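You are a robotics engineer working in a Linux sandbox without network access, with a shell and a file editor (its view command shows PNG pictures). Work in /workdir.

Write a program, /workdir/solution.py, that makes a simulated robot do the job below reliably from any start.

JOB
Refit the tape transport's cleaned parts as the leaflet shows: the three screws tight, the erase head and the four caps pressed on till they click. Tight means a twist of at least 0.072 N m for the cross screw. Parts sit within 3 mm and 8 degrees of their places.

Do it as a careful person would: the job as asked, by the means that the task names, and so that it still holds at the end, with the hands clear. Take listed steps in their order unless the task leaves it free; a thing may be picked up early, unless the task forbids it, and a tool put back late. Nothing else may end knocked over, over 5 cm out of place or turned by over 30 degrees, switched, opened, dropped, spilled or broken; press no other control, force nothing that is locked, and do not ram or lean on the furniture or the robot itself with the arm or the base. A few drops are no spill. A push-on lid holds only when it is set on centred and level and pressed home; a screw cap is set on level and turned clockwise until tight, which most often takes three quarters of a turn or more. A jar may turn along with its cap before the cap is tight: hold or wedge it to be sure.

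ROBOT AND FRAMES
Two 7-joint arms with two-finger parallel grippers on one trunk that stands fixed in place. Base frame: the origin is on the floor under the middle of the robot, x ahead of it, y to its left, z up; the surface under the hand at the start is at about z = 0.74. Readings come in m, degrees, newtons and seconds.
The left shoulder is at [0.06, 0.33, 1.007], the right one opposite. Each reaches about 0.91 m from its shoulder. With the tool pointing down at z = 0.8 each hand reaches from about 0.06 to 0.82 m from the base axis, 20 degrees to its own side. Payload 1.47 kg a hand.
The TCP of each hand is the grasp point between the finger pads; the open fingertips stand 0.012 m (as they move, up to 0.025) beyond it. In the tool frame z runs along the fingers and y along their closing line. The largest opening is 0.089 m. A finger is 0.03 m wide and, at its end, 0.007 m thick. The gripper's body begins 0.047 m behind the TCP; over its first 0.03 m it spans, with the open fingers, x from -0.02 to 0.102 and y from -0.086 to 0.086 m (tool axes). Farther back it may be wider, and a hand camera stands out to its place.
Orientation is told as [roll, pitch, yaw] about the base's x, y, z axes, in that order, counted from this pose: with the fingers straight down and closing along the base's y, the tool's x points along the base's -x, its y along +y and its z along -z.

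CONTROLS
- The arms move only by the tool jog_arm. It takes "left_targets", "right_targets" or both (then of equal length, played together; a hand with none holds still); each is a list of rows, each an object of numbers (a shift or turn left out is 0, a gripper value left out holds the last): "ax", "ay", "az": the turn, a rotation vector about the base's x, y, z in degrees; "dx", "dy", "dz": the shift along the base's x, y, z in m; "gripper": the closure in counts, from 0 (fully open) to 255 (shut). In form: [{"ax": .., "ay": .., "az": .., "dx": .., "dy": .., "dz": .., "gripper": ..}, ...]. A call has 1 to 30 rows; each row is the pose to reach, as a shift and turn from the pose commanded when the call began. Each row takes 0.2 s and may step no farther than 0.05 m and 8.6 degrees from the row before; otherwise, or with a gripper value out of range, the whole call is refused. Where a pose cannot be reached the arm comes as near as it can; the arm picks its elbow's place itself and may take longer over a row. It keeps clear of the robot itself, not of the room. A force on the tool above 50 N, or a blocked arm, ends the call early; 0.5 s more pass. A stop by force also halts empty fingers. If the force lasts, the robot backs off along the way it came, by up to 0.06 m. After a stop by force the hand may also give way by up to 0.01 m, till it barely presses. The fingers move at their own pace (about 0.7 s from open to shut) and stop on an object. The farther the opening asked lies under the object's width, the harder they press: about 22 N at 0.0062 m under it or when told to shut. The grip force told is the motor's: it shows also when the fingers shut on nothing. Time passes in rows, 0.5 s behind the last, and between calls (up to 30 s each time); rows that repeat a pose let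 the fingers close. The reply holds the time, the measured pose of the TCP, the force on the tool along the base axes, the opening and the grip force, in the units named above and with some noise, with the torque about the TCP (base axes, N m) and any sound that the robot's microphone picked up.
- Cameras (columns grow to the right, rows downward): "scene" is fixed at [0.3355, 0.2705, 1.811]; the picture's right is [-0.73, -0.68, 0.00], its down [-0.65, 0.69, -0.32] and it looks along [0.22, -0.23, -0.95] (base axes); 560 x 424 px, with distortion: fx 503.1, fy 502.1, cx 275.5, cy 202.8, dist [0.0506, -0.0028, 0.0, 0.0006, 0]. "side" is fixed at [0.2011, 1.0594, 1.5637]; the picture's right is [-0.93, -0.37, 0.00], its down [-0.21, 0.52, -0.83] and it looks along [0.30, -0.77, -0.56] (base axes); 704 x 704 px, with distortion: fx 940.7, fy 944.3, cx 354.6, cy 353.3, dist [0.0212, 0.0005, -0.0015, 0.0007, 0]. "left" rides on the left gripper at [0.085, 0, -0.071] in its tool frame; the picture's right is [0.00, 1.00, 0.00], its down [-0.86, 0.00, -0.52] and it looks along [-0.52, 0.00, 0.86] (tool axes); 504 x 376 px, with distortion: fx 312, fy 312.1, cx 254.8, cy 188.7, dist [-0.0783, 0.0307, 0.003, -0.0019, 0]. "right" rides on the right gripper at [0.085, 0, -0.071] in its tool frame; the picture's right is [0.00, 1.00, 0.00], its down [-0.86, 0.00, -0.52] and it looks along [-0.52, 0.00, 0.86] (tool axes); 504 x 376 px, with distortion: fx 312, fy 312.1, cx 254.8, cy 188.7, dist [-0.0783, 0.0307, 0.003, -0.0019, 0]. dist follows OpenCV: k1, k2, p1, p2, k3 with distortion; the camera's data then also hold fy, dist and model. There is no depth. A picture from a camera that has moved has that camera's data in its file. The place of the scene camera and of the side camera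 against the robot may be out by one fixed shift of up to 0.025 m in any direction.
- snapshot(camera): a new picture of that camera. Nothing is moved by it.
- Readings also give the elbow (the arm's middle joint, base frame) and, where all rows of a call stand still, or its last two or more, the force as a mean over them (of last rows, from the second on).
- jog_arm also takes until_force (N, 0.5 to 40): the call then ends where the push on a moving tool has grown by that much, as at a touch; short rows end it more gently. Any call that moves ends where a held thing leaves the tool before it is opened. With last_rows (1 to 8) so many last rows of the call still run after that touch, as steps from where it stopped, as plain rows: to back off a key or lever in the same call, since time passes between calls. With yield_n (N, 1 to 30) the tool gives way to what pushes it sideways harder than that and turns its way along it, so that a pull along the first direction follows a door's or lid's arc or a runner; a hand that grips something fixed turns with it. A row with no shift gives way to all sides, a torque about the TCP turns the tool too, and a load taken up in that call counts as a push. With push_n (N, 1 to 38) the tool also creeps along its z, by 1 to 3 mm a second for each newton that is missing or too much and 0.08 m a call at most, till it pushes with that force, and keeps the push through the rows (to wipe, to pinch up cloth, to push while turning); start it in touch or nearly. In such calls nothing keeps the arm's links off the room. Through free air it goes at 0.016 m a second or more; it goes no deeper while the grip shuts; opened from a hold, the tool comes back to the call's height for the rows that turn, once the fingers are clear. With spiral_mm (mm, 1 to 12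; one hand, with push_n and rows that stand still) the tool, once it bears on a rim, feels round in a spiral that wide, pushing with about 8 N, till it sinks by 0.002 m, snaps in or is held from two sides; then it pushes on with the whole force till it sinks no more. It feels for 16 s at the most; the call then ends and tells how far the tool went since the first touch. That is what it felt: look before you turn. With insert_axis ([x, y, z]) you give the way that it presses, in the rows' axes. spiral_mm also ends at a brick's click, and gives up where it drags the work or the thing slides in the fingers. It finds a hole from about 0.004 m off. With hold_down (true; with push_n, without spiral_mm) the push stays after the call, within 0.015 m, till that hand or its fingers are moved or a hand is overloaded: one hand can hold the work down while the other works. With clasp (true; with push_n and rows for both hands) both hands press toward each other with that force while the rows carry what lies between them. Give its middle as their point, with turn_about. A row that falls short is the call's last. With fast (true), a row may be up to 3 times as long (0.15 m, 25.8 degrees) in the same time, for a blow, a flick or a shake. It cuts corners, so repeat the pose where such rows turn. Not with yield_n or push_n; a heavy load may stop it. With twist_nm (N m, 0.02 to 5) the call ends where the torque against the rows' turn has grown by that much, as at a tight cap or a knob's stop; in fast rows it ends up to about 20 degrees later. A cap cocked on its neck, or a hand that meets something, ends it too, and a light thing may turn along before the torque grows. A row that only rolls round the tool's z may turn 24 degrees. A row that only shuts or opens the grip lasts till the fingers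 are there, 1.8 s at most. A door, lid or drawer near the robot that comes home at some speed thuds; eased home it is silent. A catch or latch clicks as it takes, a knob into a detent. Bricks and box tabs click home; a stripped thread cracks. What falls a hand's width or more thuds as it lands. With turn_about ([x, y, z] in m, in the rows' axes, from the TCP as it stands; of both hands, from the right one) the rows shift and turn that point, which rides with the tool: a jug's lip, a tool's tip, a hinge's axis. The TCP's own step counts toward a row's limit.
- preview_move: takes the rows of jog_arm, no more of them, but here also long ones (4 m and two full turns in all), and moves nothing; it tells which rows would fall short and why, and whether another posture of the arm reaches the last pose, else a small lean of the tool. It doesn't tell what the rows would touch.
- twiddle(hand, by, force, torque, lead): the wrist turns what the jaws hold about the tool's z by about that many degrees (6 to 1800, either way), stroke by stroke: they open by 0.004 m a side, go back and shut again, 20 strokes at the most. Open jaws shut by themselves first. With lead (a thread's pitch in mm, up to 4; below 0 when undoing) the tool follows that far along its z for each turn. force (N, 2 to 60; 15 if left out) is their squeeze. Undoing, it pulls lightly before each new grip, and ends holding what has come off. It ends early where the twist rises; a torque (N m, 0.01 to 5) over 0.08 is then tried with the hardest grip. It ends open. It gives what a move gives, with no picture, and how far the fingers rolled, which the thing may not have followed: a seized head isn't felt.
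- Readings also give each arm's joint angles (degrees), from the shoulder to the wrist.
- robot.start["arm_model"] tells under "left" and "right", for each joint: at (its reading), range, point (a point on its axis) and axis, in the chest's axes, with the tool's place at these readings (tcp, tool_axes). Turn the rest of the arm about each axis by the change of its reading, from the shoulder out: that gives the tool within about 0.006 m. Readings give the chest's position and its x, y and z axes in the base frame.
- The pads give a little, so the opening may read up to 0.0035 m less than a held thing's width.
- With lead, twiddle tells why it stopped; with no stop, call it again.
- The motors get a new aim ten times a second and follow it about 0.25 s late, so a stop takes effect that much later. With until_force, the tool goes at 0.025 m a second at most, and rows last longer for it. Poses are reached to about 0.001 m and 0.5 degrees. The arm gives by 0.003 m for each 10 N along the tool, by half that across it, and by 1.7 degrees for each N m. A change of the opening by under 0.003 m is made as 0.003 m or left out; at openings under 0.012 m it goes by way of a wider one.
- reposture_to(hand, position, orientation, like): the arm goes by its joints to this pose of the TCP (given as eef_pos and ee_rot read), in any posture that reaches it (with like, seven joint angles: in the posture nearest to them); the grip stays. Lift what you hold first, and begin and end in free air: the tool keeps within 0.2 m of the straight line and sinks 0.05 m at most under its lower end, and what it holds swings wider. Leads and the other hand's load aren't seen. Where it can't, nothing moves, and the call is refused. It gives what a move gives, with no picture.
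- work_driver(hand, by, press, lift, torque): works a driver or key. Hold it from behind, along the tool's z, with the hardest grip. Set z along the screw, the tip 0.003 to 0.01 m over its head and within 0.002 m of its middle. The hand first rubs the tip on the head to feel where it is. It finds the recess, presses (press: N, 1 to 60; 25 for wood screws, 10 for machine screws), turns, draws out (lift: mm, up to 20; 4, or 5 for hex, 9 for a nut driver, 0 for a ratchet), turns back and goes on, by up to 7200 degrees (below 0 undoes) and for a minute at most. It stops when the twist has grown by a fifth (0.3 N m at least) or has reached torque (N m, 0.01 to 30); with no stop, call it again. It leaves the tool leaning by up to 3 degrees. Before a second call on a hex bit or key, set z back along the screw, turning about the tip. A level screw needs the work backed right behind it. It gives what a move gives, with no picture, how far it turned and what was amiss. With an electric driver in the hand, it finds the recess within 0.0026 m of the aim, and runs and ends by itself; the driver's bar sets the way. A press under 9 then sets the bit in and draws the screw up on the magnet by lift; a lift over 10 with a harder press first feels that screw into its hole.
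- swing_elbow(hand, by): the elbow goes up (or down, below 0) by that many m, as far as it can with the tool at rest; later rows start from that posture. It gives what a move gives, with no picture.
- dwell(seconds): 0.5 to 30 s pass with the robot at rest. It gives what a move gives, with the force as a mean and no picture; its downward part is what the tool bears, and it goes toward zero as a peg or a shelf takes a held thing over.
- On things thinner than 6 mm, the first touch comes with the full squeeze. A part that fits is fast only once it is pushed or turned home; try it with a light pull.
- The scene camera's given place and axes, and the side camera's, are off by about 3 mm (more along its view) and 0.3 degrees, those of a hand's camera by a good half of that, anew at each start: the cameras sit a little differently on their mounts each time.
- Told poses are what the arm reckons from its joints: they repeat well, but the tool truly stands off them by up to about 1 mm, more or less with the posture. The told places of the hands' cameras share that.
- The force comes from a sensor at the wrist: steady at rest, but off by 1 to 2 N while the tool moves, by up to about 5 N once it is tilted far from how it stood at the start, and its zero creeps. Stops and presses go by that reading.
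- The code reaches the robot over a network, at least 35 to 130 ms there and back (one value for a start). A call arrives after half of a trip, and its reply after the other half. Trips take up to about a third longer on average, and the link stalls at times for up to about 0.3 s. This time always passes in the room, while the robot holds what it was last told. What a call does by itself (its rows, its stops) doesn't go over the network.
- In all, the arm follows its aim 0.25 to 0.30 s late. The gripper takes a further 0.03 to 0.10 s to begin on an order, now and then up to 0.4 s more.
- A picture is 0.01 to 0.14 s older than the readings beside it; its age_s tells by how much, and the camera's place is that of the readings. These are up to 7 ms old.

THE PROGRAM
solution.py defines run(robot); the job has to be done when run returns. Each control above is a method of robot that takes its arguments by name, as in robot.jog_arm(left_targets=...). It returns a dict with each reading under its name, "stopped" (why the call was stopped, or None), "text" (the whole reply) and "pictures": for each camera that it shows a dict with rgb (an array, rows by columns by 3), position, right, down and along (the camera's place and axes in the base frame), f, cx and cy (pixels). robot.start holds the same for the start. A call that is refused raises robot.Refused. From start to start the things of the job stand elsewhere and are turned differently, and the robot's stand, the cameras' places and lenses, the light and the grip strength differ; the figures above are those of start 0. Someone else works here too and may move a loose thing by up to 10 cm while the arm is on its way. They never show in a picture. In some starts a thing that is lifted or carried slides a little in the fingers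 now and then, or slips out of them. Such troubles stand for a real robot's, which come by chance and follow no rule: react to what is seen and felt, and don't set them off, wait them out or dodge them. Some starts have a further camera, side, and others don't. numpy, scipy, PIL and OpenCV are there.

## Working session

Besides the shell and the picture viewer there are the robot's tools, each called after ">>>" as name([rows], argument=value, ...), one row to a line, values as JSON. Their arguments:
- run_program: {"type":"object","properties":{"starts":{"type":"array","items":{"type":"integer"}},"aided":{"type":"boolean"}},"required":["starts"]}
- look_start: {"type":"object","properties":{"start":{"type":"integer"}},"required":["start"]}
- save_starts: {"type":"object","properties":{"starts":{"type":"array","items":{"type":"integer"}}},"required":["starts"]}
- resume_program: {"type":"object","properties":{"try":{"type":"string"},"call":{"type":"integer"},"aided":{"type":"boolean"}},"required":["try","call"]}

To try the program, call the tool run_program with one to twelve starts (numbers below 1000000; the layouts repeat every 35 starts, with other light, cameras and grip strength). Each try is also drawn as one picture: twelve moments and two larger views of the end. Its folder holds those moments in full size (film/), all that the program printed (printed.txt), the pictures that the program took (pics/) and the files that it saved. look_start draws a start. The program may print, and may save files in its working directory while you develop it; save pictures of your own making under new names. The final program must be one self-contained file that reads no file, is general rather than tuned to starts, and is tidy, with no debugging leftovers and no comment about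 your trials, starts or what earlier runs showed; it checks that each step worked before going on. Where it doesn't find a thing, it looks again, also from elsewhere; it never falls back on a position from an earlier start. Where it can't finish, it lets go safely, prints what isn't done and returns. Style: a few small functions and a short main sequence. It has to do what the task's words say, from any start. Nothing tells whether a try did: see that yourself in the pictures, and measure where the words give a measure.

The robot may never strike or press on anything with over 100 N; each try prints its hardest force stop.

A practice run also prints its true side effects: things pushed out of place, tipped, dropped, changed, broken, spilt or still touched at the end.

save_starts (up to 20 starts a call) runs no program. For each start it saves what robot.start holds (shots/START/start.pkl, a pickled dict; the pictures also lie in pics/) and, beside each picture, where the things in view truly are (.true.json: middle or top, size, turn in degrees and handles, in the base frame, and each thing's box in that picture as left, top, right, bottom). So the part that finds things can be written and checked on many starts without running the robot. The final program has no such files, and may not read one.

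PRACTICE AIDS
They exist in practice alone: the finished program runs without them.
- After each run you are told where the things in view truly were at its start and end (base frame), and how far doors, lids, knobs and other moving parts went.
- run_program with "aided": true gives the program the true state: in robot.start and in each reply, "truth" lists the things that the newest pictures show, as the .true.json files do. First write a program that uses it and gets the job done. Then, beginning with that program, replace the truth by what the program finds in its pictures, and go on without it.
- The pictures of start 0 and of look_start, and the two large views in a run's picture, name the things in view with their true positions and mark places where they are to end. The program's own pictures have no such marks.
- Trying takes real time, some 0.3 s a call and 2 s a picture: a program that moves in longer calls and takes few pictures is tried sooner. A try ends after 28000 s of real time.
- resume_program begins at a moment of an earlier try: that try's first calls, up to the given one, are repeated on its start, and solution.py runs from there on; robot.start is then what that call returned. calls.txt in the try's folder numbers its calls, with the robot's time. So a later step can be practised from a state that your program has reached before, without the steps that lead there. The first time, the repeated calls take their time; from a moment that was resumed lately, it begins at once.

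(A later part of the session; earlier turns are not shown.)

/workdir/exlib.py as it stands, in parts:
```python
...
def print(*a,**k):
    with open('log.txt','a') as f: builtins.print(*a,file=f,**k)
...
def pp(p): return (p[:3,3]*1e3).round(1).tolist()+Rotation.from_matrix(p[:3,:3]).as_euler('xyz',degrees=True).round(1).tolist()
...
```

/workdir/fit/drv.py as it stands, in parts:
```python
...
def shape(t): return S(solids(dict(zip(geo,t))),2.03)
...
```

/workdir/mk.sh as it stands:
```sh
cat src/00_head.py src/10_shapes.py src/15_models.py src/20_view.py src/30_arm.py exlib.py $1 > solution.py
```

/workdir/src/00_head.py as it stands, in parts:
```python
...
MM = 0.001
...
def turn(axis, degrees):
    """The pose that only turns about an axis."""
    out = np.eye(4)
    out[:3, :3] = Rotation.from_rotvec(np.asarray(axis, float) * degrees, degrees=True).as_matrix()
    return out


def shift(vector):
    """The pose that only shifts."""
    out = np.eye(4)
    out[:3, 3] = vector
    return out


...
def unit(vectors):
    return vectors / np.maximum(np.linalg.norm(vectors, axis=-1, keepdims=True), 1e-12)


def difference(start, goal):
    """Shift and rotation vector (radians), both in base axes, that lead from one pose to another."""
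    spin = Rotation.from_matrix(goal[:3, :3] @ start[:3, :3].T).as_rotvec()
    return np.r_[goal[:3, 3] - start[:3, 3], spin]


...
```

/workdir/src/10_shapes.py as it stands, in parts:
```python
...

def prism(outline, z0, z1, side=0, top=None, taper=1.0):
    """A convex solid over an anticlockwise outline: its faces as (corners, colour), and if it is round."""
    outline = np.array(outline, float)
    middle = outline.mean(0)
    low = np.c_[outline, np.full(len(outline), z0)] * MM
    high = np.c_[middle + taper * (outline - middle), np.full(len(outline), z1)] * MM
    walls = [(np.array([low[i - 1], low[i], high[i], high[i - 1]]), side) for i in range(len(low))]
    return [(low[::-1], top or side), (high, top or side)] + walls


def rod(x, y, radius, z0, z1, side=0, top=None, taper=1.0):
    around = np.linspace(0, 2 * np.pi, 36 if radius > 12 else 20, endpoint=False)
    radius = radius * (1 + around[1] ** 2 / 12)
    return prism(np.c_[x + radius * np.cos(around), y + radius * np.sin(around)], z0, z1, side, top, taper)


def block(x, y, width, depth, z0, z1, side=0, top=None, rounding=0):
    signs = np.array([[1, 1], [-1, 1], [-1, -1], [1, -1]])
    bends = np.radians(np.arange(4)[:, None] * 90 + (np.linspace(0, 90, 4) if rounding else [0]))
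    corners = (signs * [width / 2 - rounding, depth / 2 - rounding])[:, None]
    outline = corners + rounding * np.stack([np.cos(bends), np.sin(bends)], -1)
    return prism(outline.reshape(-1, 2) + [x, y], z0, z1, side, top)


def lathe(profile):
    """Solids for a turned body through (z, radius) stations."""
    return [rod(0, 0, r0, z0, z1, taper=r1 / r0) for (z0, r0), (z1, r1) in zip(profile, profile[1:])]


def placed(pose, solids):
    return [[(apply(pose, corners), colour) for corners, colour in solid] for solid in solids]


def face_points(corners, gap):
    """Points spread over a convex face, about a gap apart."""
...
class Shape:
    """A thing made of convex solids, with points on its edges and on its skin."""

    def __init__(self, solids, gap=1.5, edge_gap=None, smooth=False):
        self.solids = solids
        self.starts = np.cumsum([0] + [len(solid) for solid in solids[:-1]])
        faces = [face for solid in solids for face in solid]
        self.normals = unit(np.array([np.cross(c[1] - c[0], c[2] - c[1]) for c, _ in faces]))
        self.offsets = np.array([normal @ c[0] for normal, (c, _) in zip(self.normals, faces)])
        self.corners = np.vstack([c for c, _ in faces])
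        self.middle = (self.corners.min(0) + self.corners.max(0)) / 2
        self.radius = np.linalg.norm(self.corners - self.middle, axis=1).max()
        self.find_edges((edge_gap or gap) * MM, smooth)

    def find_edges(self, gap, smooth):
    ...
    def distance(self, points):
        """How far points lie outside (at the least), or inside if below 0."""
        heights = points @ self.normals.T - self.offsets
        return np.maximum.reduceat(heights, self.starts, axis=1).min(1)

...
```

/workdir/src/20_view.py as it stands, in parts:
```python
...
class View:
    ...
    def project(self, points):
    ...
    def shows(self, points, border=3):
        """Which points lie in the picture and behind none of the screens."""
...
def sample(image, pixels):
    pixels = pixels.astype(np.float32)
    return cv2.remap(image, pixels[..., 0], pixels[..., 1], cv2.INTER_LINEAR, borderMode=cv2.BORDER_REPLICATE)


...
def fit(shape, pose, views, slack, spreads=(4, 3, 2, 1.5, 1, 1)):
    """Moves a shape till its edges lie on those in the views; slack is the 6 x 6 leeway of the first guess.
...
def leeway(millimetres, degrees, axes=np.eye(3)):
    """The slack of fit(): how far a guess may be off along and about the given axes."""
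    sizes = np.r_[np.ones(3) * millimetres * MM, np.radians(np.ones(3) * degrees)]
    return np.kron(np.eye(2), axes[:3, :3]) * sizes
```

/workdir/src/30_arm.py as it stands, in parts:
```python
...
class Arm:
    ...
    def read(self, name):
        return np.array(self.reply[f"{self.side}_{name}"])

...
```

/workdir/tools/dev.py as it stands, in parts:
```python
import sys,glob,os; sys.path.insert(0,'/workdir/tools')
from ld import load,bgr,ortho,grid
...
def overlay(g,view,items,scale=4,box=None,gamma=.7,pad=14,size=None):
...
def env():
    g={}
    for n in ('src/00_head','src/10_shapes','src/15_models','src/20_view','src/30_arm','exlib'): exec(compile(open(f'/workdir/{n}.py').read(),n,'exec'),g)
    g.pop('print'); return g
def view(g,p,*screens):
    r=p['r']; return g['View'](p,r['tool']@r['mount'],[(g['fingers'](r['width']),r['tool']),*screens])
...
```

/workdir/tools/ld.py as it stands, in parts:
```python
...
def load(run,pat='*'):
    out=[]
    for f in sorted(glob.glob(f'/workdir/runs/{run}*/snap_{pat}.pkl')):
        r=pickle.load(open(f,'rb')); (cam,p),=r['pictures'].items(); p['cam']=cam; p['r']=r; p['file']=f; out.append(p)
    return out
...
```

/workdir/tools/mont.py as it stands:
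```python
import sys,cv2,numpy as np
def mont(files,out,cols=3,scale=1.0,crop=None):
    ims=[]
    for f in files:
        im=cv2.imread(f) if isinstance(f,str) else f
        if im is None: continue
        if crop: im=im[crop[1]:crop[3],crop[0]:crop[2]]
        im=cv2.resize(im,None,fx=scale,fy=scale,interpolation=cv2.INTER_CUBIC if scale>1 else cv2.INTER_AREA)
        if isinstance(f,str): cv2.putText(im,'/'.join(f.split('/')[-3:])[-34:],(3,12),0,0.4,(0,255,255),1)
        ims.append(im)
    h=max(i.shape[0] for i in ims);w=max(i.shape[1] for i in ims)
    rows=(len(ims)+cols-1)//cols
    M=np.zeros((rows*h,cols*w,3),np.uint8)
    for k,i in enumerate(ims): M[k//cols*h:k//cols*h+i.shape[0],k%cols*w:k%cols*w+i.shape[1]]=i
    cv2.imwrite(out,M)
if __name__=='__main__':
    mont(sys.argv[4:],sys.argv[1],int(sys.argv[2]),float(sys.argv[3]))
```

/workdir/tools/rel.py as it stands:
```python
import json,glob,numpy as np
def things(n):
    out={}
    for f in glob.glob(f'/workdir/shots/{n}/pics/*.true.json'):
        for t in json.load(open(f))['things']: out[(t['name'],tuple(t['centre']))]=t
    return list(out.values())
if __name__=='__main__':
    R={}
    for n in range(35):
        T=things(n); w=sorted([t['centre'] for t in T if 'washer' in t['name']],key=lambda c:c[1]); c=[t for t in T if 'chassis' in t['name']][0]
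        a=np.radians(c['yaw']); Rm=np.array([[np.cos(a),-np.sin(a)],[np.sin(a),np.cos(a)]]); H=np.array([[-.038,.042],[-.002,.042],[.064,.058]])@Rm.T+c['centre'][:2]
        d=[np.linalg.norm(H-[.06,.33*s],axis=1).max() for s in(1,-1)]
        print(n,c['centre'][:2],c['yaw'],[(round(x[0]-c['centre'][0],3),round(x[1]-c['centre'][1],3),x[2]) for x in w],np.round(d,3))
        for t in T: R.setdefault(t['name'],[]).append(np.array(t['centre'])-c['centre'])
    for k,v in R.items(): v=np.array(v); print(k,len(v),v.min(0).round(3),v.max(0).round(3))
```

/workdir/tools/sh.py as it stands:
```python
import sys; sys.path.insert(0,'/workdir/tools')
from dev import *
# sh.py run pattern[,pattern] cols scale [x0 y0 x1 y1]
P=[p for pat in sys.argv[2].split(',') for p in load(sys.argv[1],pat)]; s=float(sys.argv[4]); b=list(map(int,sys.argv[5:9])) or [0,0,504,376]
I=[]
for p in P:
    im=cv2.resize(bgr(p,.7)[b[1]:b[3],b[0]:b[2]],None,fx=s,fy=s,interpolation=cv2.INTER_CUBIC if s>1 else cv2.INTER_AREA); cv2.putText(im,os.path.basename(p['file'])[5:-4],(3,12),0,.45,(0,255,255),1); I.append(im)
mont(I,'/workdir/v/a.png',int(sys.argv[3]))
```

```bash
cd /workdir; ls runs | tail -12; grep -h -e mat -e mount runs/025_*/log.txt; cat runs/025_start20/log.txt
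```

```text
025_start1
025_start12
025_start16
025_start2
025_start20
025_start3
025_start4
025_start5
025_start6
025_start7
025_start8
025_start9
mount [-1.85 -0.17  0.58 -0.06  0.03 -0.04] 0.48368962618456407
mount [-0.95 -1.34  4.28 -0.04  0.04  0.02] 0.44362641924301366
mat [ 0.674 -0.108  0.748]
mount [ 0.88 -1.66 -1.31  0.01  0.01 -0.03] 0.4589777358661239
mount [-1.12  0.76 -0.35  0.04  0.04 -0.05] 0.28572358197250375
mat [ 0.626 -0.012  0.748]
mount [-0.95 -2.14  1.71  0.05  0.04 -0.03] 0.4798243550483212
mount [ 0.15  0.27 -1.3  -0.12  0.04 -0.01] 0.48113879253904696
mat [ 0.618 -0.176  0.748]
mount [-0.69  0.7  -0.51 -0.04  0.04  0.06] 0.3724559696307293
mount [ 1.96  0.63 -0.06 -0.    0.02 -0.01] 0.4723803914393421
mat [ 0.626 -0.16   0.748]
mount [ 1.02  0.96 -2.83 -0.07  0.04 -0.07] 0.44670096620299427
mount [-2.86  0.46  2.11  0.04  0.01 -0.05] 0.42618033496131114
mat [0.674 0.048 0.748]
mount [-1.3   0.37 -0.43 -0.05 -0.01  0.02] 0.47383495048935076
mount [-0.48 -0.29  2.35 -0.07  0.05  0.1 ] 0.4073163206174418
mat [ 0.626 -0.012  0.748]
mount [-0.11  1.6   2.17 -0.04  0.08 -0.03] 0.47638190408100456
mount [ 0.86  0.56 -1.45 -0.08  0.05 -0.02] 0.43302438716548997
mat [ 0.622 -0.06   0.748]
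mount [-1.42 -1.11  2.23  0.07 -0.   -0.02] 0.5287989266167248
mount [-1.82  0.24 -0.39 -0.09  0.05 -0.01] 0.40260555043694474
mat [0.626 0.04  0.748]
mount [-0.24 -0.52 -0.05  0.03  0.03  0.01] 0.42239352636974486
mount [-0.02  1.22  1.84 -0.07  0.04  0.06] 0.47430927606505746
mat [ 0.626 -0.156  0.748]
mount [ 1.89 -0.73 -0.16  0.02  0.05 -0.04] 0.46692817464495073
mount [ 0.3  -0.11 -0.68 -0.03  0.07  0.01] 0.46553825026102524
mat [ 0.622 -0.16   0.748]
mount [-1.47 -0.44  1.63 -0.03  0.03  0.02] 0.44720633299498175
mount [-1.91  0.6   1.53 -0.04  0.03 -0.01] 0.5055381274561666
mat [ 0.626 -0.06   0.748]
mount [-0.47  0.35 -0.86 -0.09  0.03  0.04] 0.46019720639312917
mount [-1.95 -0.04  1.71 -0.05  0.05  0.01] 0.4133575121561337
mat [ 0.626 -0.104  0.748]
mount [ 1.02  0.96 -2.83 -0.07  0.04 -0.07] 0.44670096620299427
mount [-2.86  0.46  2.11  0.04  0.01 -0.05] 0.42618033496131114
mat [0.674 0.048 0.748]
17.2 True [ -4.2  24.4  -9.1  91.1   4.2  65.  -14.1]
19.1 True [ 7.9 22.  -4.4 94.3  1.9 63.9  3.1]
21.0 True [19.4 28.9  0.1 84.   0.  67.3 19.5]
22.9 True [ 23.7  34.   -7.4  91.4 -12.3  25.9  28.5]
24.8 True [  4.3  28.1  -0.7 101.3  -4.7  19.7   7.9]
26.8 True [-17.5  30.1   8.2  98.3   5.   21.5 -15.5]
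30.7 True [ 0.7 21.9 -3.4 94.4  1.5 63.8 -3.3]
32.6 True [12.5 25.   1.2 89.9 -0.5 65.3 13.7]
34.6 True [24.7 38.   4.2 69.6 -2.6 72.6 28.7]
36.5 True [ 29.7  41.5  -5.5  78.1 -17.4  33.8  38.7]
38.4 True [ 13.9  30.6  -2.2  96.7 -13.1  22.9  23.1]
40.3 True [ -7.4  28.1   5.9 101.5  -3.6  19.7   0.1]
```

```bash
cd /workdir; for d in runs/025_*; do echo $d $(stat -c %y $d/snap_000* $d/snap_013* | cut -c12-19); done; python tools/sh.py 025_start9 '*sv' 4 .7
```

```text
runs/025_start1 14:53:19 14:54:53
runs/025_start12 14:54:32 14:55:58
runs/025_start16 14:54:30 14:55:52
runs/025_start2 14:55:51 14:57:01
runs/025_start20 14:54:26 14:55:48
runs/025_start3 14:53:16 14:54:43
runs/025_start4 14:55:45 14:56:54
runs/025_start5 14:55:49 14:56:59
runs/025_start6 14:54:36 14:56:04
runs/025_start7 14:53:18 14:54:51
runs/025_start8 14:53:17 14:54:54
runs/025_start9 14:55:49 14:57:00
```

View /workdir/v/a.png

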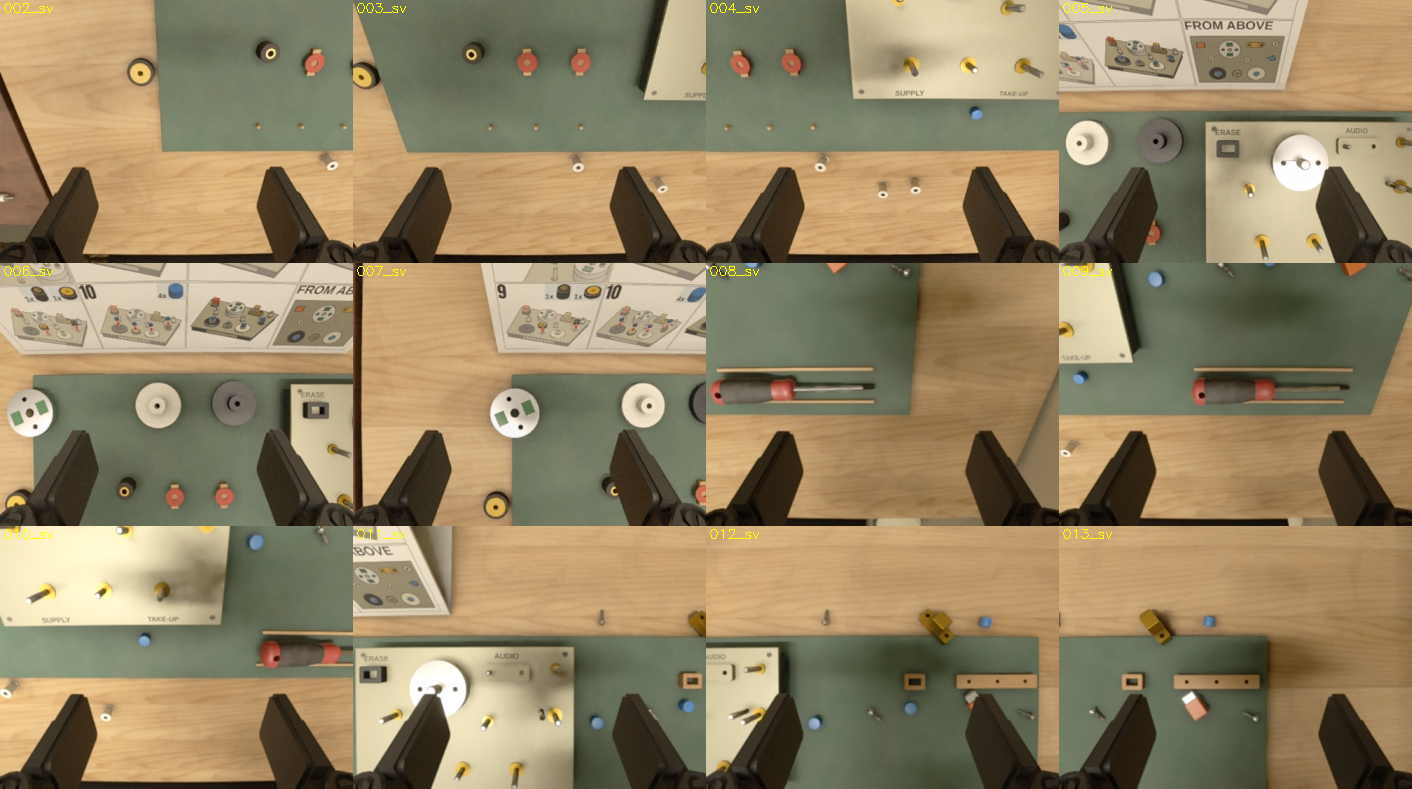

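```bash
cd /workdir; cat > tools/mos.py <<'EOF'
import sys,pickle; sys.path.insert(0,'/workdir/tools')
from dev import *
g=env(); I=[]
for n in sys.argv[2].split(','):
    P=load(sys.argv[1]+'_start'+n+'/','*sv') if 0 else [p for p in load(sys.argv[1]+'_start'+n,'*sv') if f'_start{n}/' in p['file']]
    m=pickle.load(open(os.path.dirname(P[0]['file'])+'/mat.pkl','rb'))
    G=np.stack(np.meshgrid(np.arange(.22,-.07,-.0007)+m[0],np.arange(-.1,-.5,-.0007)+m[1],[.748],indexing='ij'),-1)[:,:,0]
    best=np.full(G.shape[:2],-9.); out=np.zeros(G.shape,np.float32)
    for p in P[6:]:
        v=view(g,p); px=v.project(G); c=g['sample'](v.image,px); s=-np.linalg.norm(G-v.eye,axis=-1)
        ok=(px>2).all(-1)&(px[...,0]<501)&(px[...,1]<np.where(abs(px[...,0]-252)<85,330,235)); s[~ok]=-10
        w=s>best; out[w]=c[w]; best[w]=s[w]
    im=(255*(out[...,::-1]/255)**.7).astype(np.uint8).copy(); cv2.putText(im,n,(5,20),0,.7,(0,0,255),2); I.append(im)
mont(I,'/workdir/v/a.png',3)
EOF
python tools/mos.py 025 1,2,3,4,5,6,7,8,9,12,16,20
```

```text
(no output)
```

View /workdir/v/a.png

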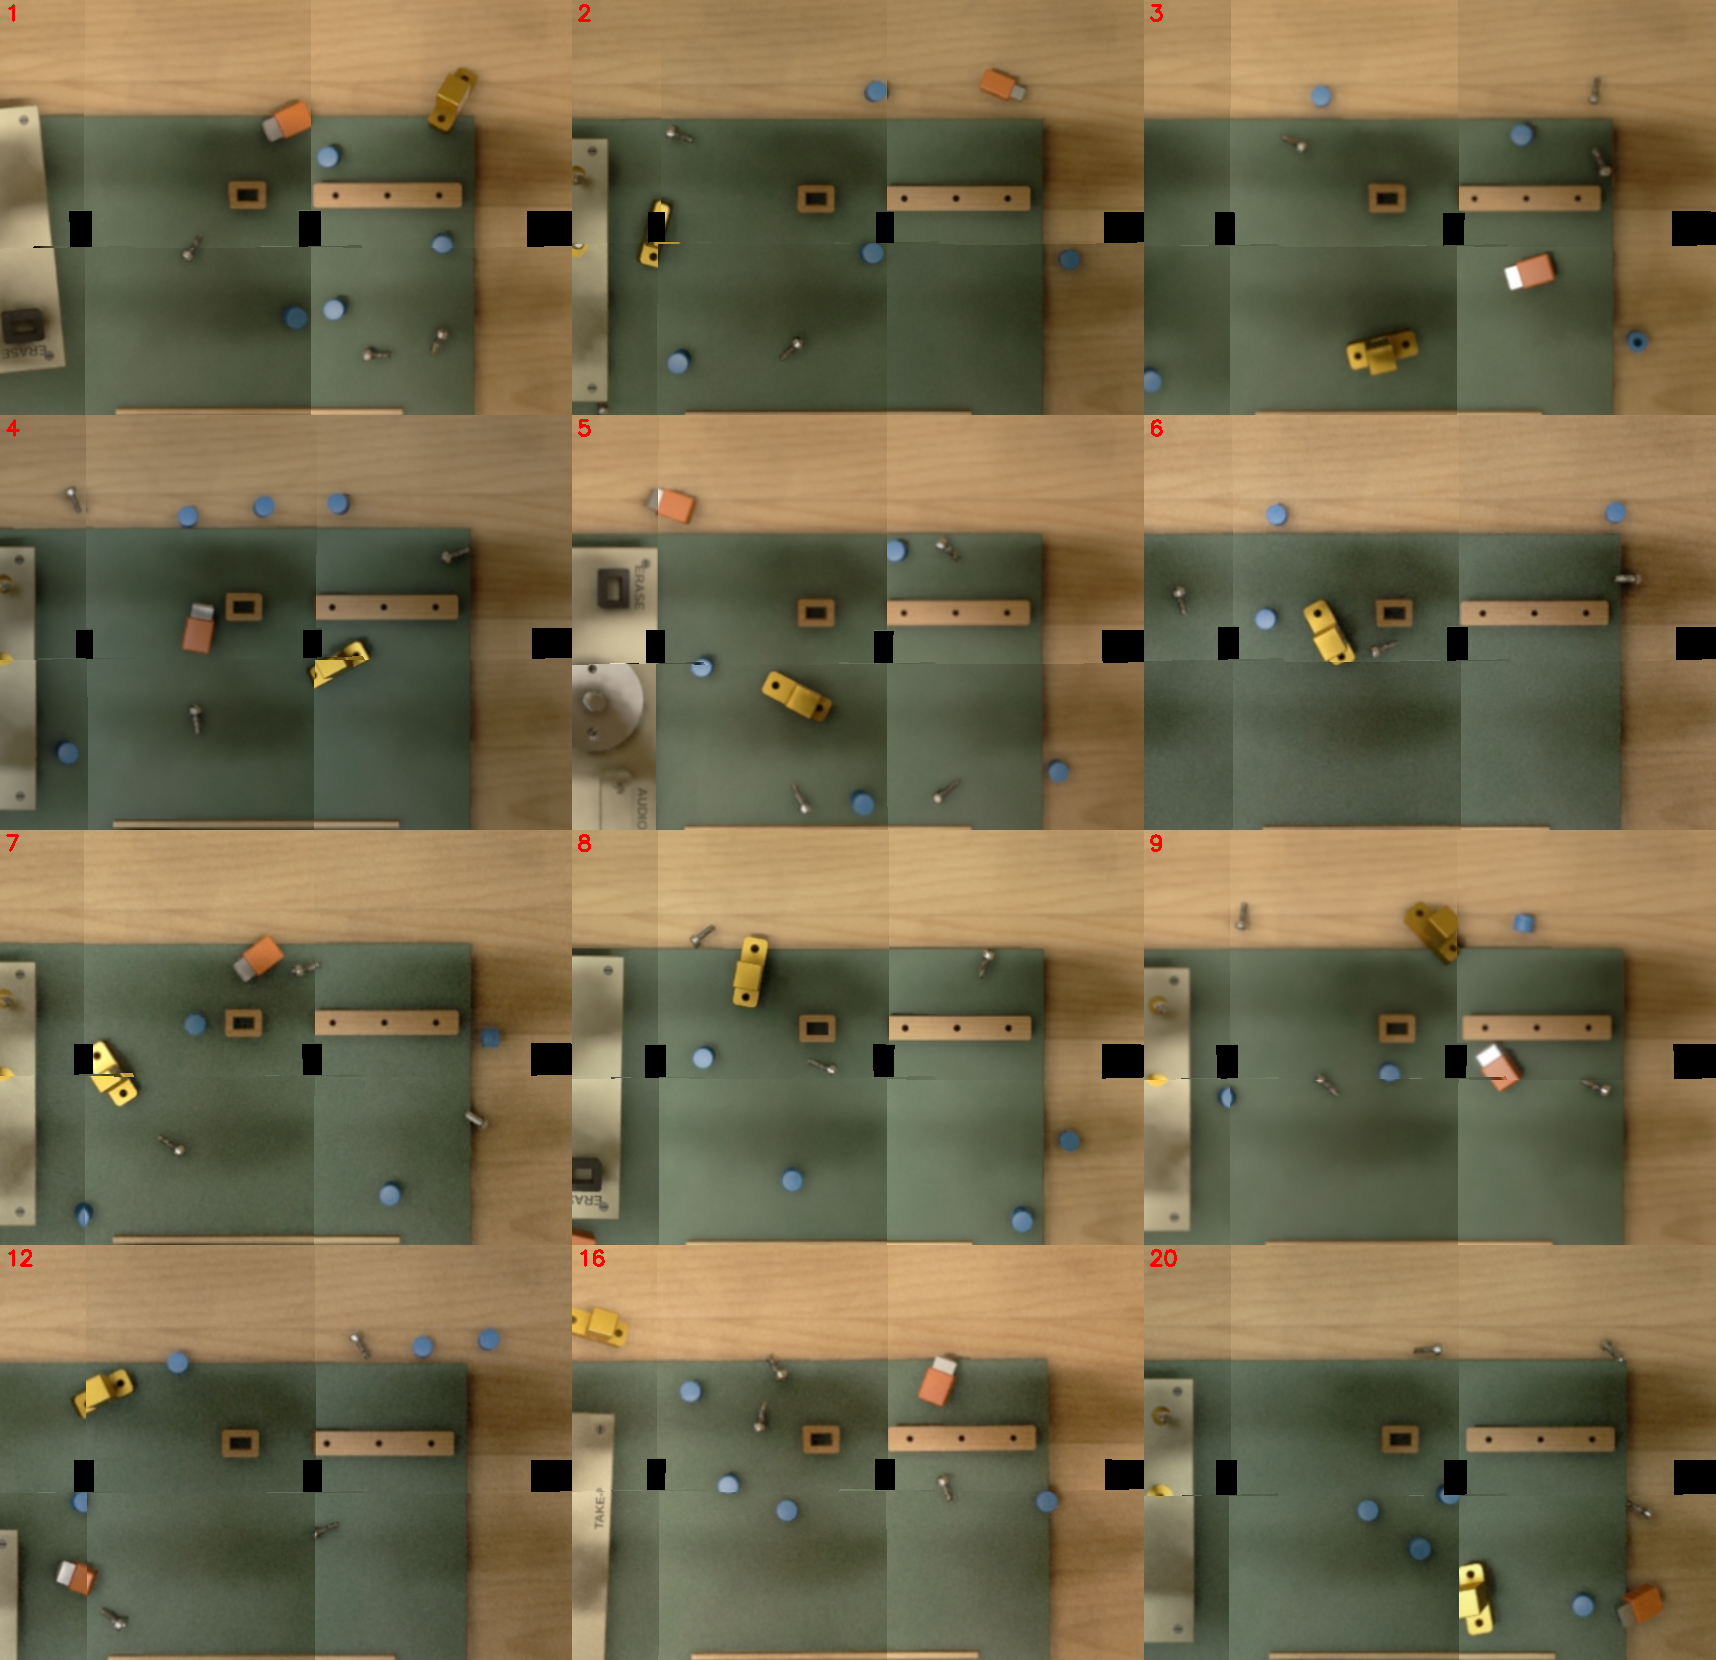

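```bash
cd /workdir; python - <<'EOF'
s=open('src/10_shapes.py').read()
s=s.replace('''        self.find_edges((edge_gap or gap) * MM, smooth)
''','''        self.find_edges(gap * MM, smooth)
        self.spread_skin(faces, max(0.8 * MM, self.radius / 14))

    def spread_skin(self, faces, gap):
        rows = []
        for normal, (corners, colour) in zip(self.normals, faces):
            points, area = face_points(corners, gap) if colour else ([], 0)
            rows += [[*point, *normal * area, colour] for point in points]
        rows = np.reshape(rows, (-1, 7))
        rows = rows[self.distance(rows[:, :3] + 2e-5 * unit(rows[:, 3:6])) > 0]
        self.skin_points, self.skin_areas, self.skin_colours = rows[:, :3], rows[:, 3:6], rows[:, 6].astype(int)
''').replace("gap=1.5, edge_gap=None, smooth=False","gap=1.5, smooth=False").replace('''def lathe(profile):
    """Solids for a turned body through (z, radius) stations."""
    return [rod(0, 0, r0, z0, z1, taper=r1 / r0) for (z0, r0), (z1, r1) in zip(profile, profile[1:])]''','''def lathe(colour, *profile):
    """Solids for a turned body through (z, radius) stations."""
    return [rod(0, 0, r0, z0, z1, colour, taper=r1 / r0) for (z0, r0), (z1, r1) in zip(profile, profile[1:])]''').replace('''def prism(outline''','''WHITE, BLACK, STEEL, BRASS, RED, BLUE, GREEN, ORANGE, PLATE = range(1, 10)


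def prism(outline''').replace("its faces as (corners, colour), and if it is round","its faces as (corners, colour)")
open('src/10_shapes.py','w').write(s.rstrip()+'\n')
EOF
cat > src/15_models.py <<'EOF'


def hole(x, y, radius, z):
    """The mouth of a hole in a level face."""
    return rod(x, y, radius, z - 0.05, z + 0.05)


def post(x, y, height, collar):
    return [rod(x, y, collar, -0.1, 0.55, BRASS), rod(x, y, 2.95, 0, height), rod(x, y, 2.95, height, height + 1.5, taper=0.5)]


def reel(colour):
    return Shape([rod(0, 0, 27, 0, 8.4, colour), rod(0, 0, 9.55, 1, 22, colour), hole(0, 0, 3.25, 22)])


def fingertip(opening):
    """How far the fingers' ends stand beyond the tool point."""
    return np.sqrt(0.055 ** 2 - (opening / 2 - 0.009) ** 2) - 0.030


def fingers(opening):
    finger = [block(0, 19.8, 29.3, 38, 0, 1.94, rounding=3.6), block(0, 20, 31.8, 40, 1.94, 6.9, rounding=3.9),
              block(0, 23.6, 15.6, 24, 5.9, 13.9)]
    root = shift([0, opening / 2, fingertip(opening)]) @ turn(X, -90)
    return Shape(placed(root, finger) + placed(turn(Z, 180) @ root, finger))


def palm(opening):
    """Room that the finger links, the gripper's body, its camera and the wrist take."""
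    half, knuckle = opening / MM / 2, fingertip(opening) / MM - 36
    return Shape([block(0, 0, 38, 2 * half + 54, knuckle - 12, knuckle), block(0, 0, 42, 2 * half + 90, -47, knuckle - 12),
                  block(0, 0, 42, half + 130, -77, -47), block(0, 0, 76, half + 130, -150, -77),
                  block(62, 0, 84, 56, -105, -47), rod(0, 0, 52, -300, -150)], 12)


POSTS = {"supply": (-58, -47, 32.7, 8.23), "idler": (0, -47, 20.8, 8.23), "take-up": (58, -47, 32.7, 8.23),
         "left guide": (-72, 12, 25.2, 6.23), "middle guide": (28, 6, 25.2, 6.23), "right guide": (100, 62, 25.2, 6.23),
         "pinch": (99, 12, 28.6, 8.23)}
CHASSIS = Shape([block(0, 0, 238.8, 168.9, -3, 0, top=PLATE), *(s for p in POSTS.values() for s in post(*p)),
                 rod(84.6, 16, 2.9, 0, 25), rod(-20, 42, 28.9, 0, 16, top=STEEL), rod(-20, 42, 4.9, 15, 32.3),
                 hole(-38, 42, 2.44, 16), hole(-2, 42, 2.44, 16), block(48, 58, 48, 18, 0, 6), rod(31, 58, 2.5, 5, 13),
                 hole(64, 58, 2.42, 6), block(-95, 56, 24, 18, 0, 10, BLACK), block(-95, 56, 14.5, 8.5, 9.95, 10.05),
                 *(hole(i * 110.1, j * 76.6, 2.8, 0) for i in (-1, 1) for j in (-1, 1))], 2)
DRUM = Shape([rod(0, 0, 29, 0, 12, top=STEEL), hole(0, 0, 5.4, 12), hole(-18, 0, 2.9, 12), hole(18, 0, 2.9, 12),
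              block(0, 17, 16.3, 12.3, 11, 12.3, top=GREEN), block(0, -17, 16.3, 12.3, 11, 12.3, top=GREEN)])
AUDIO = Shape([block(0, 0, 46, 16, 0, 12, BRASS, rounding=3), block(-3, 0, 17, 15, 1, 32, BRASS),
               hole(-17, 0, 2.75, 12), hole(16, 0, 2.75, 12)], 1)
ERASE = Shape([block(0, 0, 14, 8, 1, 11, STEEL), block(0, 0, 17.6, 13.6, 10, 32, ORANGE, rounding=1.5)], 1)
GUIDE = Shape([rod(0, 0, 8, 0, 2.1, WHITE), rod(0, 0, 6.8, 1, 21, WHITE), rod(0, 0, 8, 19.9, 22, WHITE),
               hole(0, 0, 3.26, 22), hole(0, 0, 3.26, 0)], 1)
WASHER = Shape([rod(0, 0, 11, 0, 2, RED), hole(0, 0, 3.55, 2)], 1)
IDLER = Shape([rod(0, 0, 16, 1, 11, BLACK), rod(0, 0, 12, 0, 12, BRASS), hole(0, 0, 3.22, 12)])
PINCH = Shape([rod(0, 0, 10.45, 1, 19, BLACK), rod(0, 0, 5.3, 0, 20, BRASS), hole(0, 0, 3.2, 20), hole(0, 0, 3.2, 0)], 1)
CAP = Shape([rod(0, 0, 6.85, 0, 11, BLUE), hole(0, 0, 3, 0)], 1)
SCREW = Shape([rod(0, 0, 2.1, 0, 17, STEEL), rod(0, 0, 4.2, 16, 19.3, STEEL)], 0.7)
DRIVER = Shape(lathe(STEEL, (0, 0.6), (4.5, 2.5), (100, 2.5))
               + lathe(RED, (100, 6), (101.5, 9.8), (105, 13), (111, 13.3), (122, 12))
               + lathe(BLACK, (122, 12), (135, 14.1), (148, 16), (182, 16.3))
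               + lathe(RED, (182, 16.3), (194, 16.4), (199, 14.2), (202.5, 8.5), (204, 2)), smooth=True)
MAT = Shape([block(0, 0, 274, 850, -8, 0)], 8)
HOLDERS = Shape([block(91.5, -369.5, 16, 100, 0, 9), block(91.5, -270, 18, 24, 0, 10),
                 *(block(x, -280, 4, 200, 0, 3.8) for x in (-108, -60)), *(block(-4, y, 30, 9, 0, 7) for y in (190, 250)),
                 *(rod(-94, y, 2.5, 0, 8) for y in (180, 240, 300))], 2)
EOF
cat > fit/mat.py <<'EOF'
import sys,pickle; sys.path.insert(0,'/workdir/tools')
from dev import *
g=env(); globals().update({k:v for k,v in g.items() if k[0]!='_' and k not in('np','cv2','pickle','side')})
def survey(n,run='025'):
    P=[p for p in load(f'{run}_start{n}','*sv') if f'_start{n}/' in p['file']]
    return [view(g,p,(palm(.0888),p['r']['tool'])) for p in P],pickle.load(open(os.path.dirname(P[0]['file'])+'/mat.pkl','rb'))
if __name__=='__main__':
  for n in (1,3,8,16):
    V,m=survey(n); p,q=fit(MAT,shift(m),V,leeway(np.array([8,8,.1]),np.array([.01,.01,.5])),(8,5,3,2,1.5,1)); print(n,pp(p),q)
    for i,sol in enumerate(HOLDERS.solids):
        s=Shape([sol],1); a,q=fit(s,p,V,leeway(np.array([4,4,.1]),.01),(5,3,2,1.5,1,1)); print('   ',i,(difference(p,a)[:2]*1e3).round(1),round(q,2),end='')
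    print()
  mont([overlay(g,v,[(MAT,p),(HOLDERS,p)],1.4,(0,0,504,376)) for v in (V[1],V[5],V[7],V[11])],'/workdir/v/a.png',2)
EOF
time python fit/mat.py
```

```text
1 [674.0, -108.0, 748.0, 0.0, 0.0, 0.0] 0.0
    0 [0. 0.] 0.0    1 [0. 0.] 0.0    2 [0. 0.] 0.0    3 [0. 0.] 0.0    4 [0. 0.] 0.0    5 [0. 0.] 0.0    6 [0. 0.] 0.0    7 [0. 0.] 0.0    8 [0. 0.] 0.0
3 [626.0, -12.0, 748.0, 0.0, 0.0, 0.0] 0.0
    0 [0. 0.] 0.0    1 [0. 0.] 0.0    2 [0. 0.] 0.0    3 [0. 0.] 0.0    4 [0. 0.] 0.0    5 [0. 0.] 0.0    6 [0. 0.] 0.0    7 [0. 0.] 0.0    8 [0. 0.] 0.0
8 [626.0, -60.0, 748.0, 0.0, 0.0, 0.0] 0.0
    0 [0. 0.] 0.0    1 [0. 0.] 0.0    2 [0. 0.] 0.0    3 [0. 0.] 0.0    4 [0. 0.] 0.0    5 [0. 0.] 0.0    6 [0. 0.] 0.0    7 [0. 0.] 0.0    8 [0. 0.] 0.0
16 [618.0, -176.0, 748.0, 0.0, 0.0, 0.0] 0.0
    0 [0. 0.] 0.0    1 [0. 0.] 0.0    2 [0. 0.] 0.0    3 [0. 0.] 0.0    4 [0. 0.] 0.0    5 [0. 0.] 0.0    6 [0. 0.] 0.0    7 [0. 0.] 0.0    8 [0. 0.] 0.0
real	0m2.295s
user	0m2.681s
sys	0m0.104s
```

View /workdir/v/a.png

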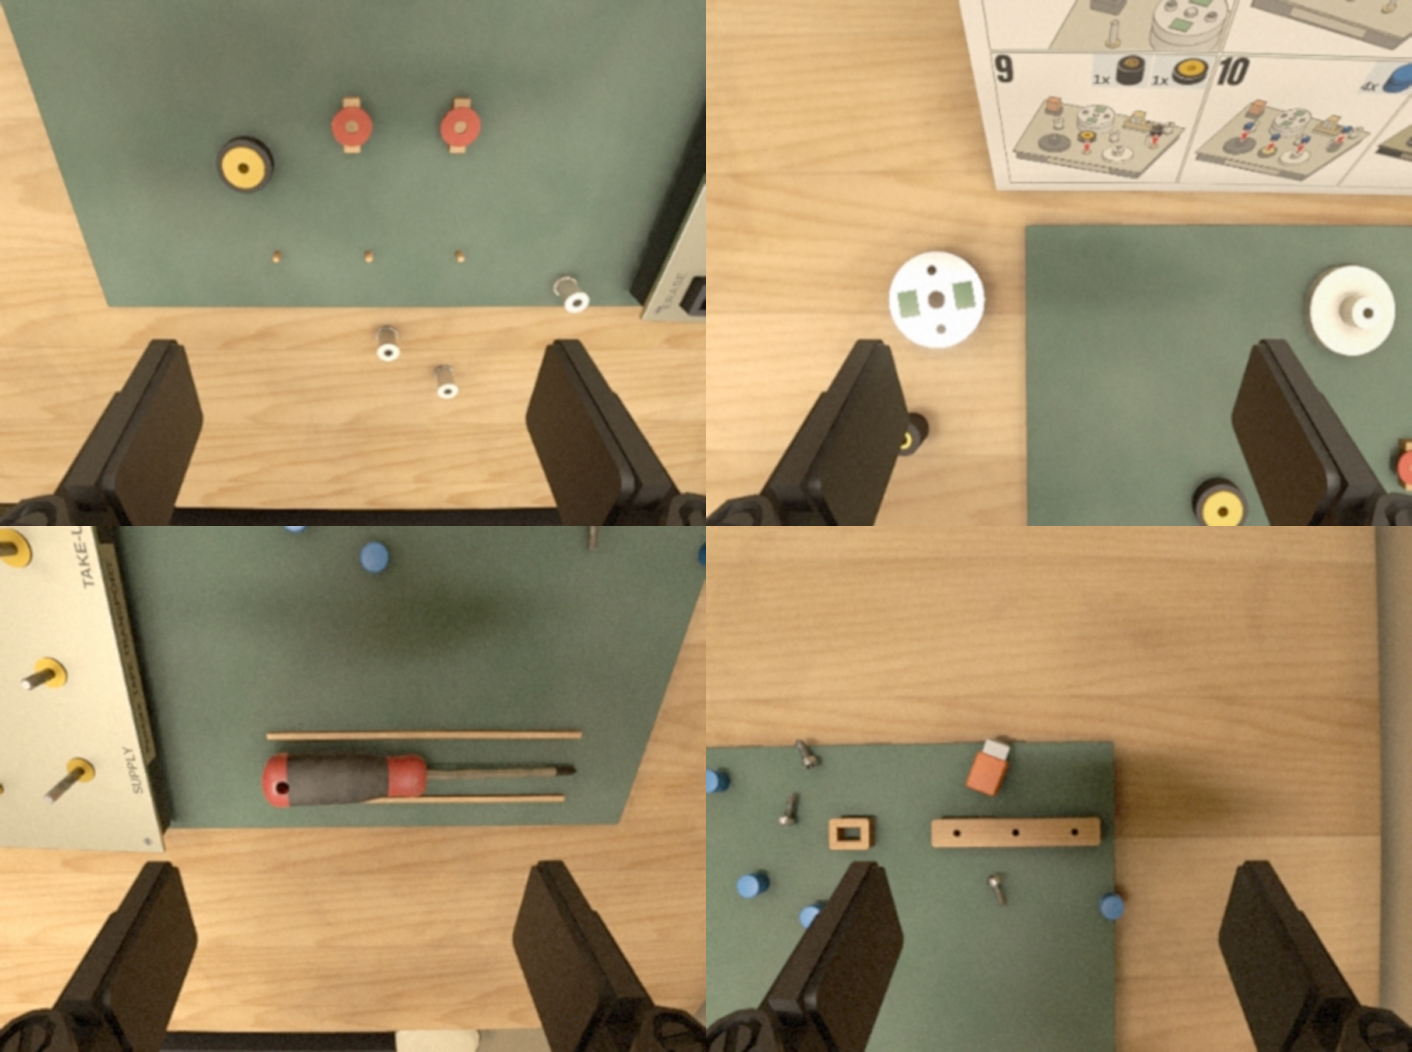

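```bash
cd /workdir; python - <<'EOF'
s=open('src/15_models.py').read()
s=s.replace('''"""Room that the finger links, the gripper's body, its camera and the wrist take."""''','''"""The room that the finger links and the gripper's body take."""''').replace('''block(0, 0, 76, half + 130, -150, -77),
                  block(62, 0, 84, 56, -105, -47), rod(0, 0, 52, -300, -150)], 12)
''','''block(0, 0, 76, half + 130, -150, -77)], 10)
''').replace('''POSTS = {''','''WRIST = Shape([block(62, 0, 84, 28, -105, -47), block(62, 0, 84, 56, -105, -47), rod(0, 0, 52, -300, -150)], 12)
POSTS = {''')
open('src/15_models.py','w').write(s)
EOF
time python fit/mat.py
```

```text
1 [671.5, -104.5, 748.0, -0.0, -0.0, -0.0] 0.3852644034539768
    0 [-4.3 -5.8] 0.64    1 [-4.4 -5.3] 0.58    2 [-4.  -5.2] 0.49    3 [-4.  -5.1] 0.63    4 [-3.9 -4.7] 0.42    5 [-3.9 -4.8] 0.43    6 [ 3.5 -1.1] 0.24    7 [ 1.2 -4.7] 0.47    8 [-0.4 -0.1] 0.21
3 [624.1, -15.1, 748.0, 0.0, 0.0, 0.5] 0.18505311175649458
    0 [6.  0.8] 0.29    1 [-8.1  3.5] 0.33    2 [-5.6  4.3] 0.26    3 [-9.3  5. ] 0.45    4 [-5.2  5.4] 0.38    5 [-4.8  0.1] 0.21    6 [-2.2  2.3] 0.16    7 [3.  2.9] 0.21    8 [1. 6.] 0.45
8 [621.5, -56.6, 748.0, -0.0, 0.0, 0.0] 0.34111321891941665
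    0 [-4.8 -4.2] 0.67    1 [-4.6 -3.8] 0.62    2 [-3.9 -3.2] 0.48    3 [-3.9 -3.6] 0.62    4 [-4.8 -4. ] 0.34    5 [-4.5 -4.1] 0.39    6 [ 0.7 -3.6] 0.42    7 [-3.2 -2.1] 0.19    8 [ 0.7 -3.8] 0.43
16 [619.3, -176.3, 748.0, -0.0, -0.0, 0.5] 0.2818440339515348
    0 [ 6.2 -6.3] 0.32    1 [-5.2 -3.7] 0.34    2 [-6.1 -3.2] 0.28    3 [-9.4 -3.3] 0.62    4 [-5.8 -4.3] 0.26    5 [-5.6 -4.3] 0.27    6 [-1.7 -0.5] 0.21    7 [-1.2 -0.5] 0.21    8 [-0.2 -0.9] 0.23
real	0m3.354s
user	0m3.794s
sys	0m0.072s
```

View /workdir/v/a.png

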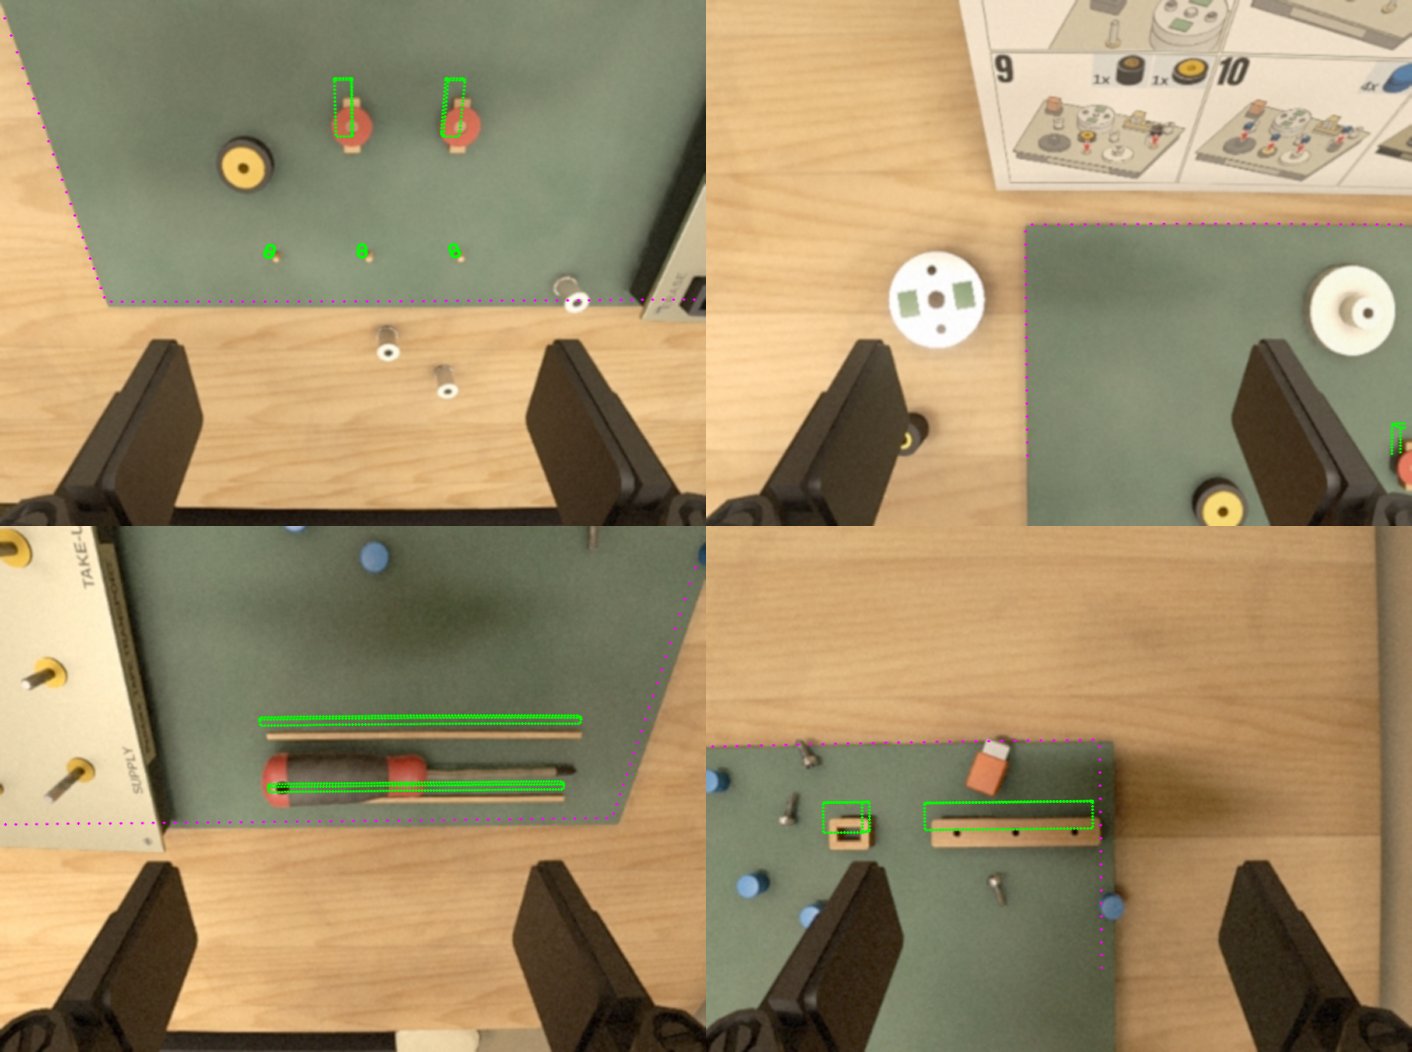

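```bash
cd /workdir; cat > fit/mat2.py <<'EOF'
import sys; sys.path.insert(0,'/workdir/fit')
from mat import *
from rel import things
for n in (1,2,3,4,8,9,12,20):
    V,m=survey(n); w=sorted([t['centre'] for t in things(n) if 'washer' in t['name']],key=lambda c:c[1])[0]; o=np.array([w[0]+.004,w[1]-.19,.748]); out=[]
    for ax,sg,c,others in((0,-1,-.138,np.arange(-.4,.4,.004)),(0,1,.14,np.arange(-.4,.4,.004)),(1,-1,-.43,np.arange(-.12,.12,.004)),(1,1,.43,np.arange(-.12,.12,.004))):
        s=c+np.arange(-.012,.012,.00025); G=np.zeros((len(others),len(s),3)); G[...,ax]=s; G[...,1-ax]=others[:,None]; G+=o; E=[]
        for v in V:
            if (v.eye[ax]-o[ax]-c)*sg>0: continue
            ok=v.shows(G[:,0])&v.shows(G[:,-1]); c3=sample(v.image,v.project(G))[ok]
            if ok.sum()>5: E+=list(s[1:][abs(np.diff(c3[...,0],axis=1)).argmax(1)])
        out.append(np.median(E)*1e3)
    print(n,np.round(out,1),end=' ')
    for i,sol in enumerate(HOLDERS.solids):
        a,q=fit(Shape([sol],1),shift(o),V,leeway(np.array([4,4,.1]),.01),(5,3,2,1.5,1,1)); print(((a[:2,3]-o[:2])*1e3).round(1),end='')
    print()
EOF
time python fit/mat2.py
```

```text
1 [-132.5  147.  -429.5  430.5] [ 0.  -0.3][0.  0.2][0.4 0.3][0.4 0.4][0.7 0.7][0.7 0.6][ 0.8 -0.5][0.7 0.6][0.7 1.9]
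2 [-132.2  146.3 -429.2  429.5] [-0.4 -0.1][-0.4  0.3][0.8 0.7][0.7 0.5][ 0.2 -0.1][-0.1  0. ][1.2 1.3][0.1 0.5][5.  0.1]
3 [-132.5  147.  -430.2  430. ] [-0.2 -1.1][-0.2 -0.8][ 0.6 -0.6][ 0.2 -0.5][0.3 0.3][0.2 0.3][ 0.8 -1.6][ 1.1 -0.5][5.5 0.2]
4 [-133.2  145.8 -429.   430.2] [0.1 0.1][-0.1  0.7][0.3 0.7][0.2 0.7][-0.6  0.3][-0.6  0.3][4.3 0.4][4.4 0.4][4.4 0.3]
8 [-132.5  146.3 -429.7  428.2] [-0.2 -0.9][-0.1 -0.4][0.6 0.2][ 0.6 -0.2][-0.4 -0.6][-0.1 -0.7][ 5.1 -0.3][1. 1.][1.3 1.8]
9 [-132.2  145.8 -429.   430. ] [-0.1  0. ][-0.1  0.5][0.6 0.5][0.3 0.3][-0.2  0.4][-0.1  0.6][ 1.4 -2.1][1.  1.5][1.4 2.7]
12 [-132.5  147.  -429.2  430.2] [-0.3  0.4][-0.3  0.8][0.5 0.8][0.9 1.8][0.4 1.2][0.4 1.2][ 1.6 -1.1][0.  1.2][ 1.1 -1.6]
20 [-132.   146.5 -429.2  430.2] [ 0.5 -0.4][ 0.4 -0.1][1.  0.3][0.8 0.2][0.6 0.5][0.6 0.5][ 1.8 -1.8][0.3 0.4][0.5 1.9]
real	0m5.574s
user	0m6.030s
sys	0m0.071s
```

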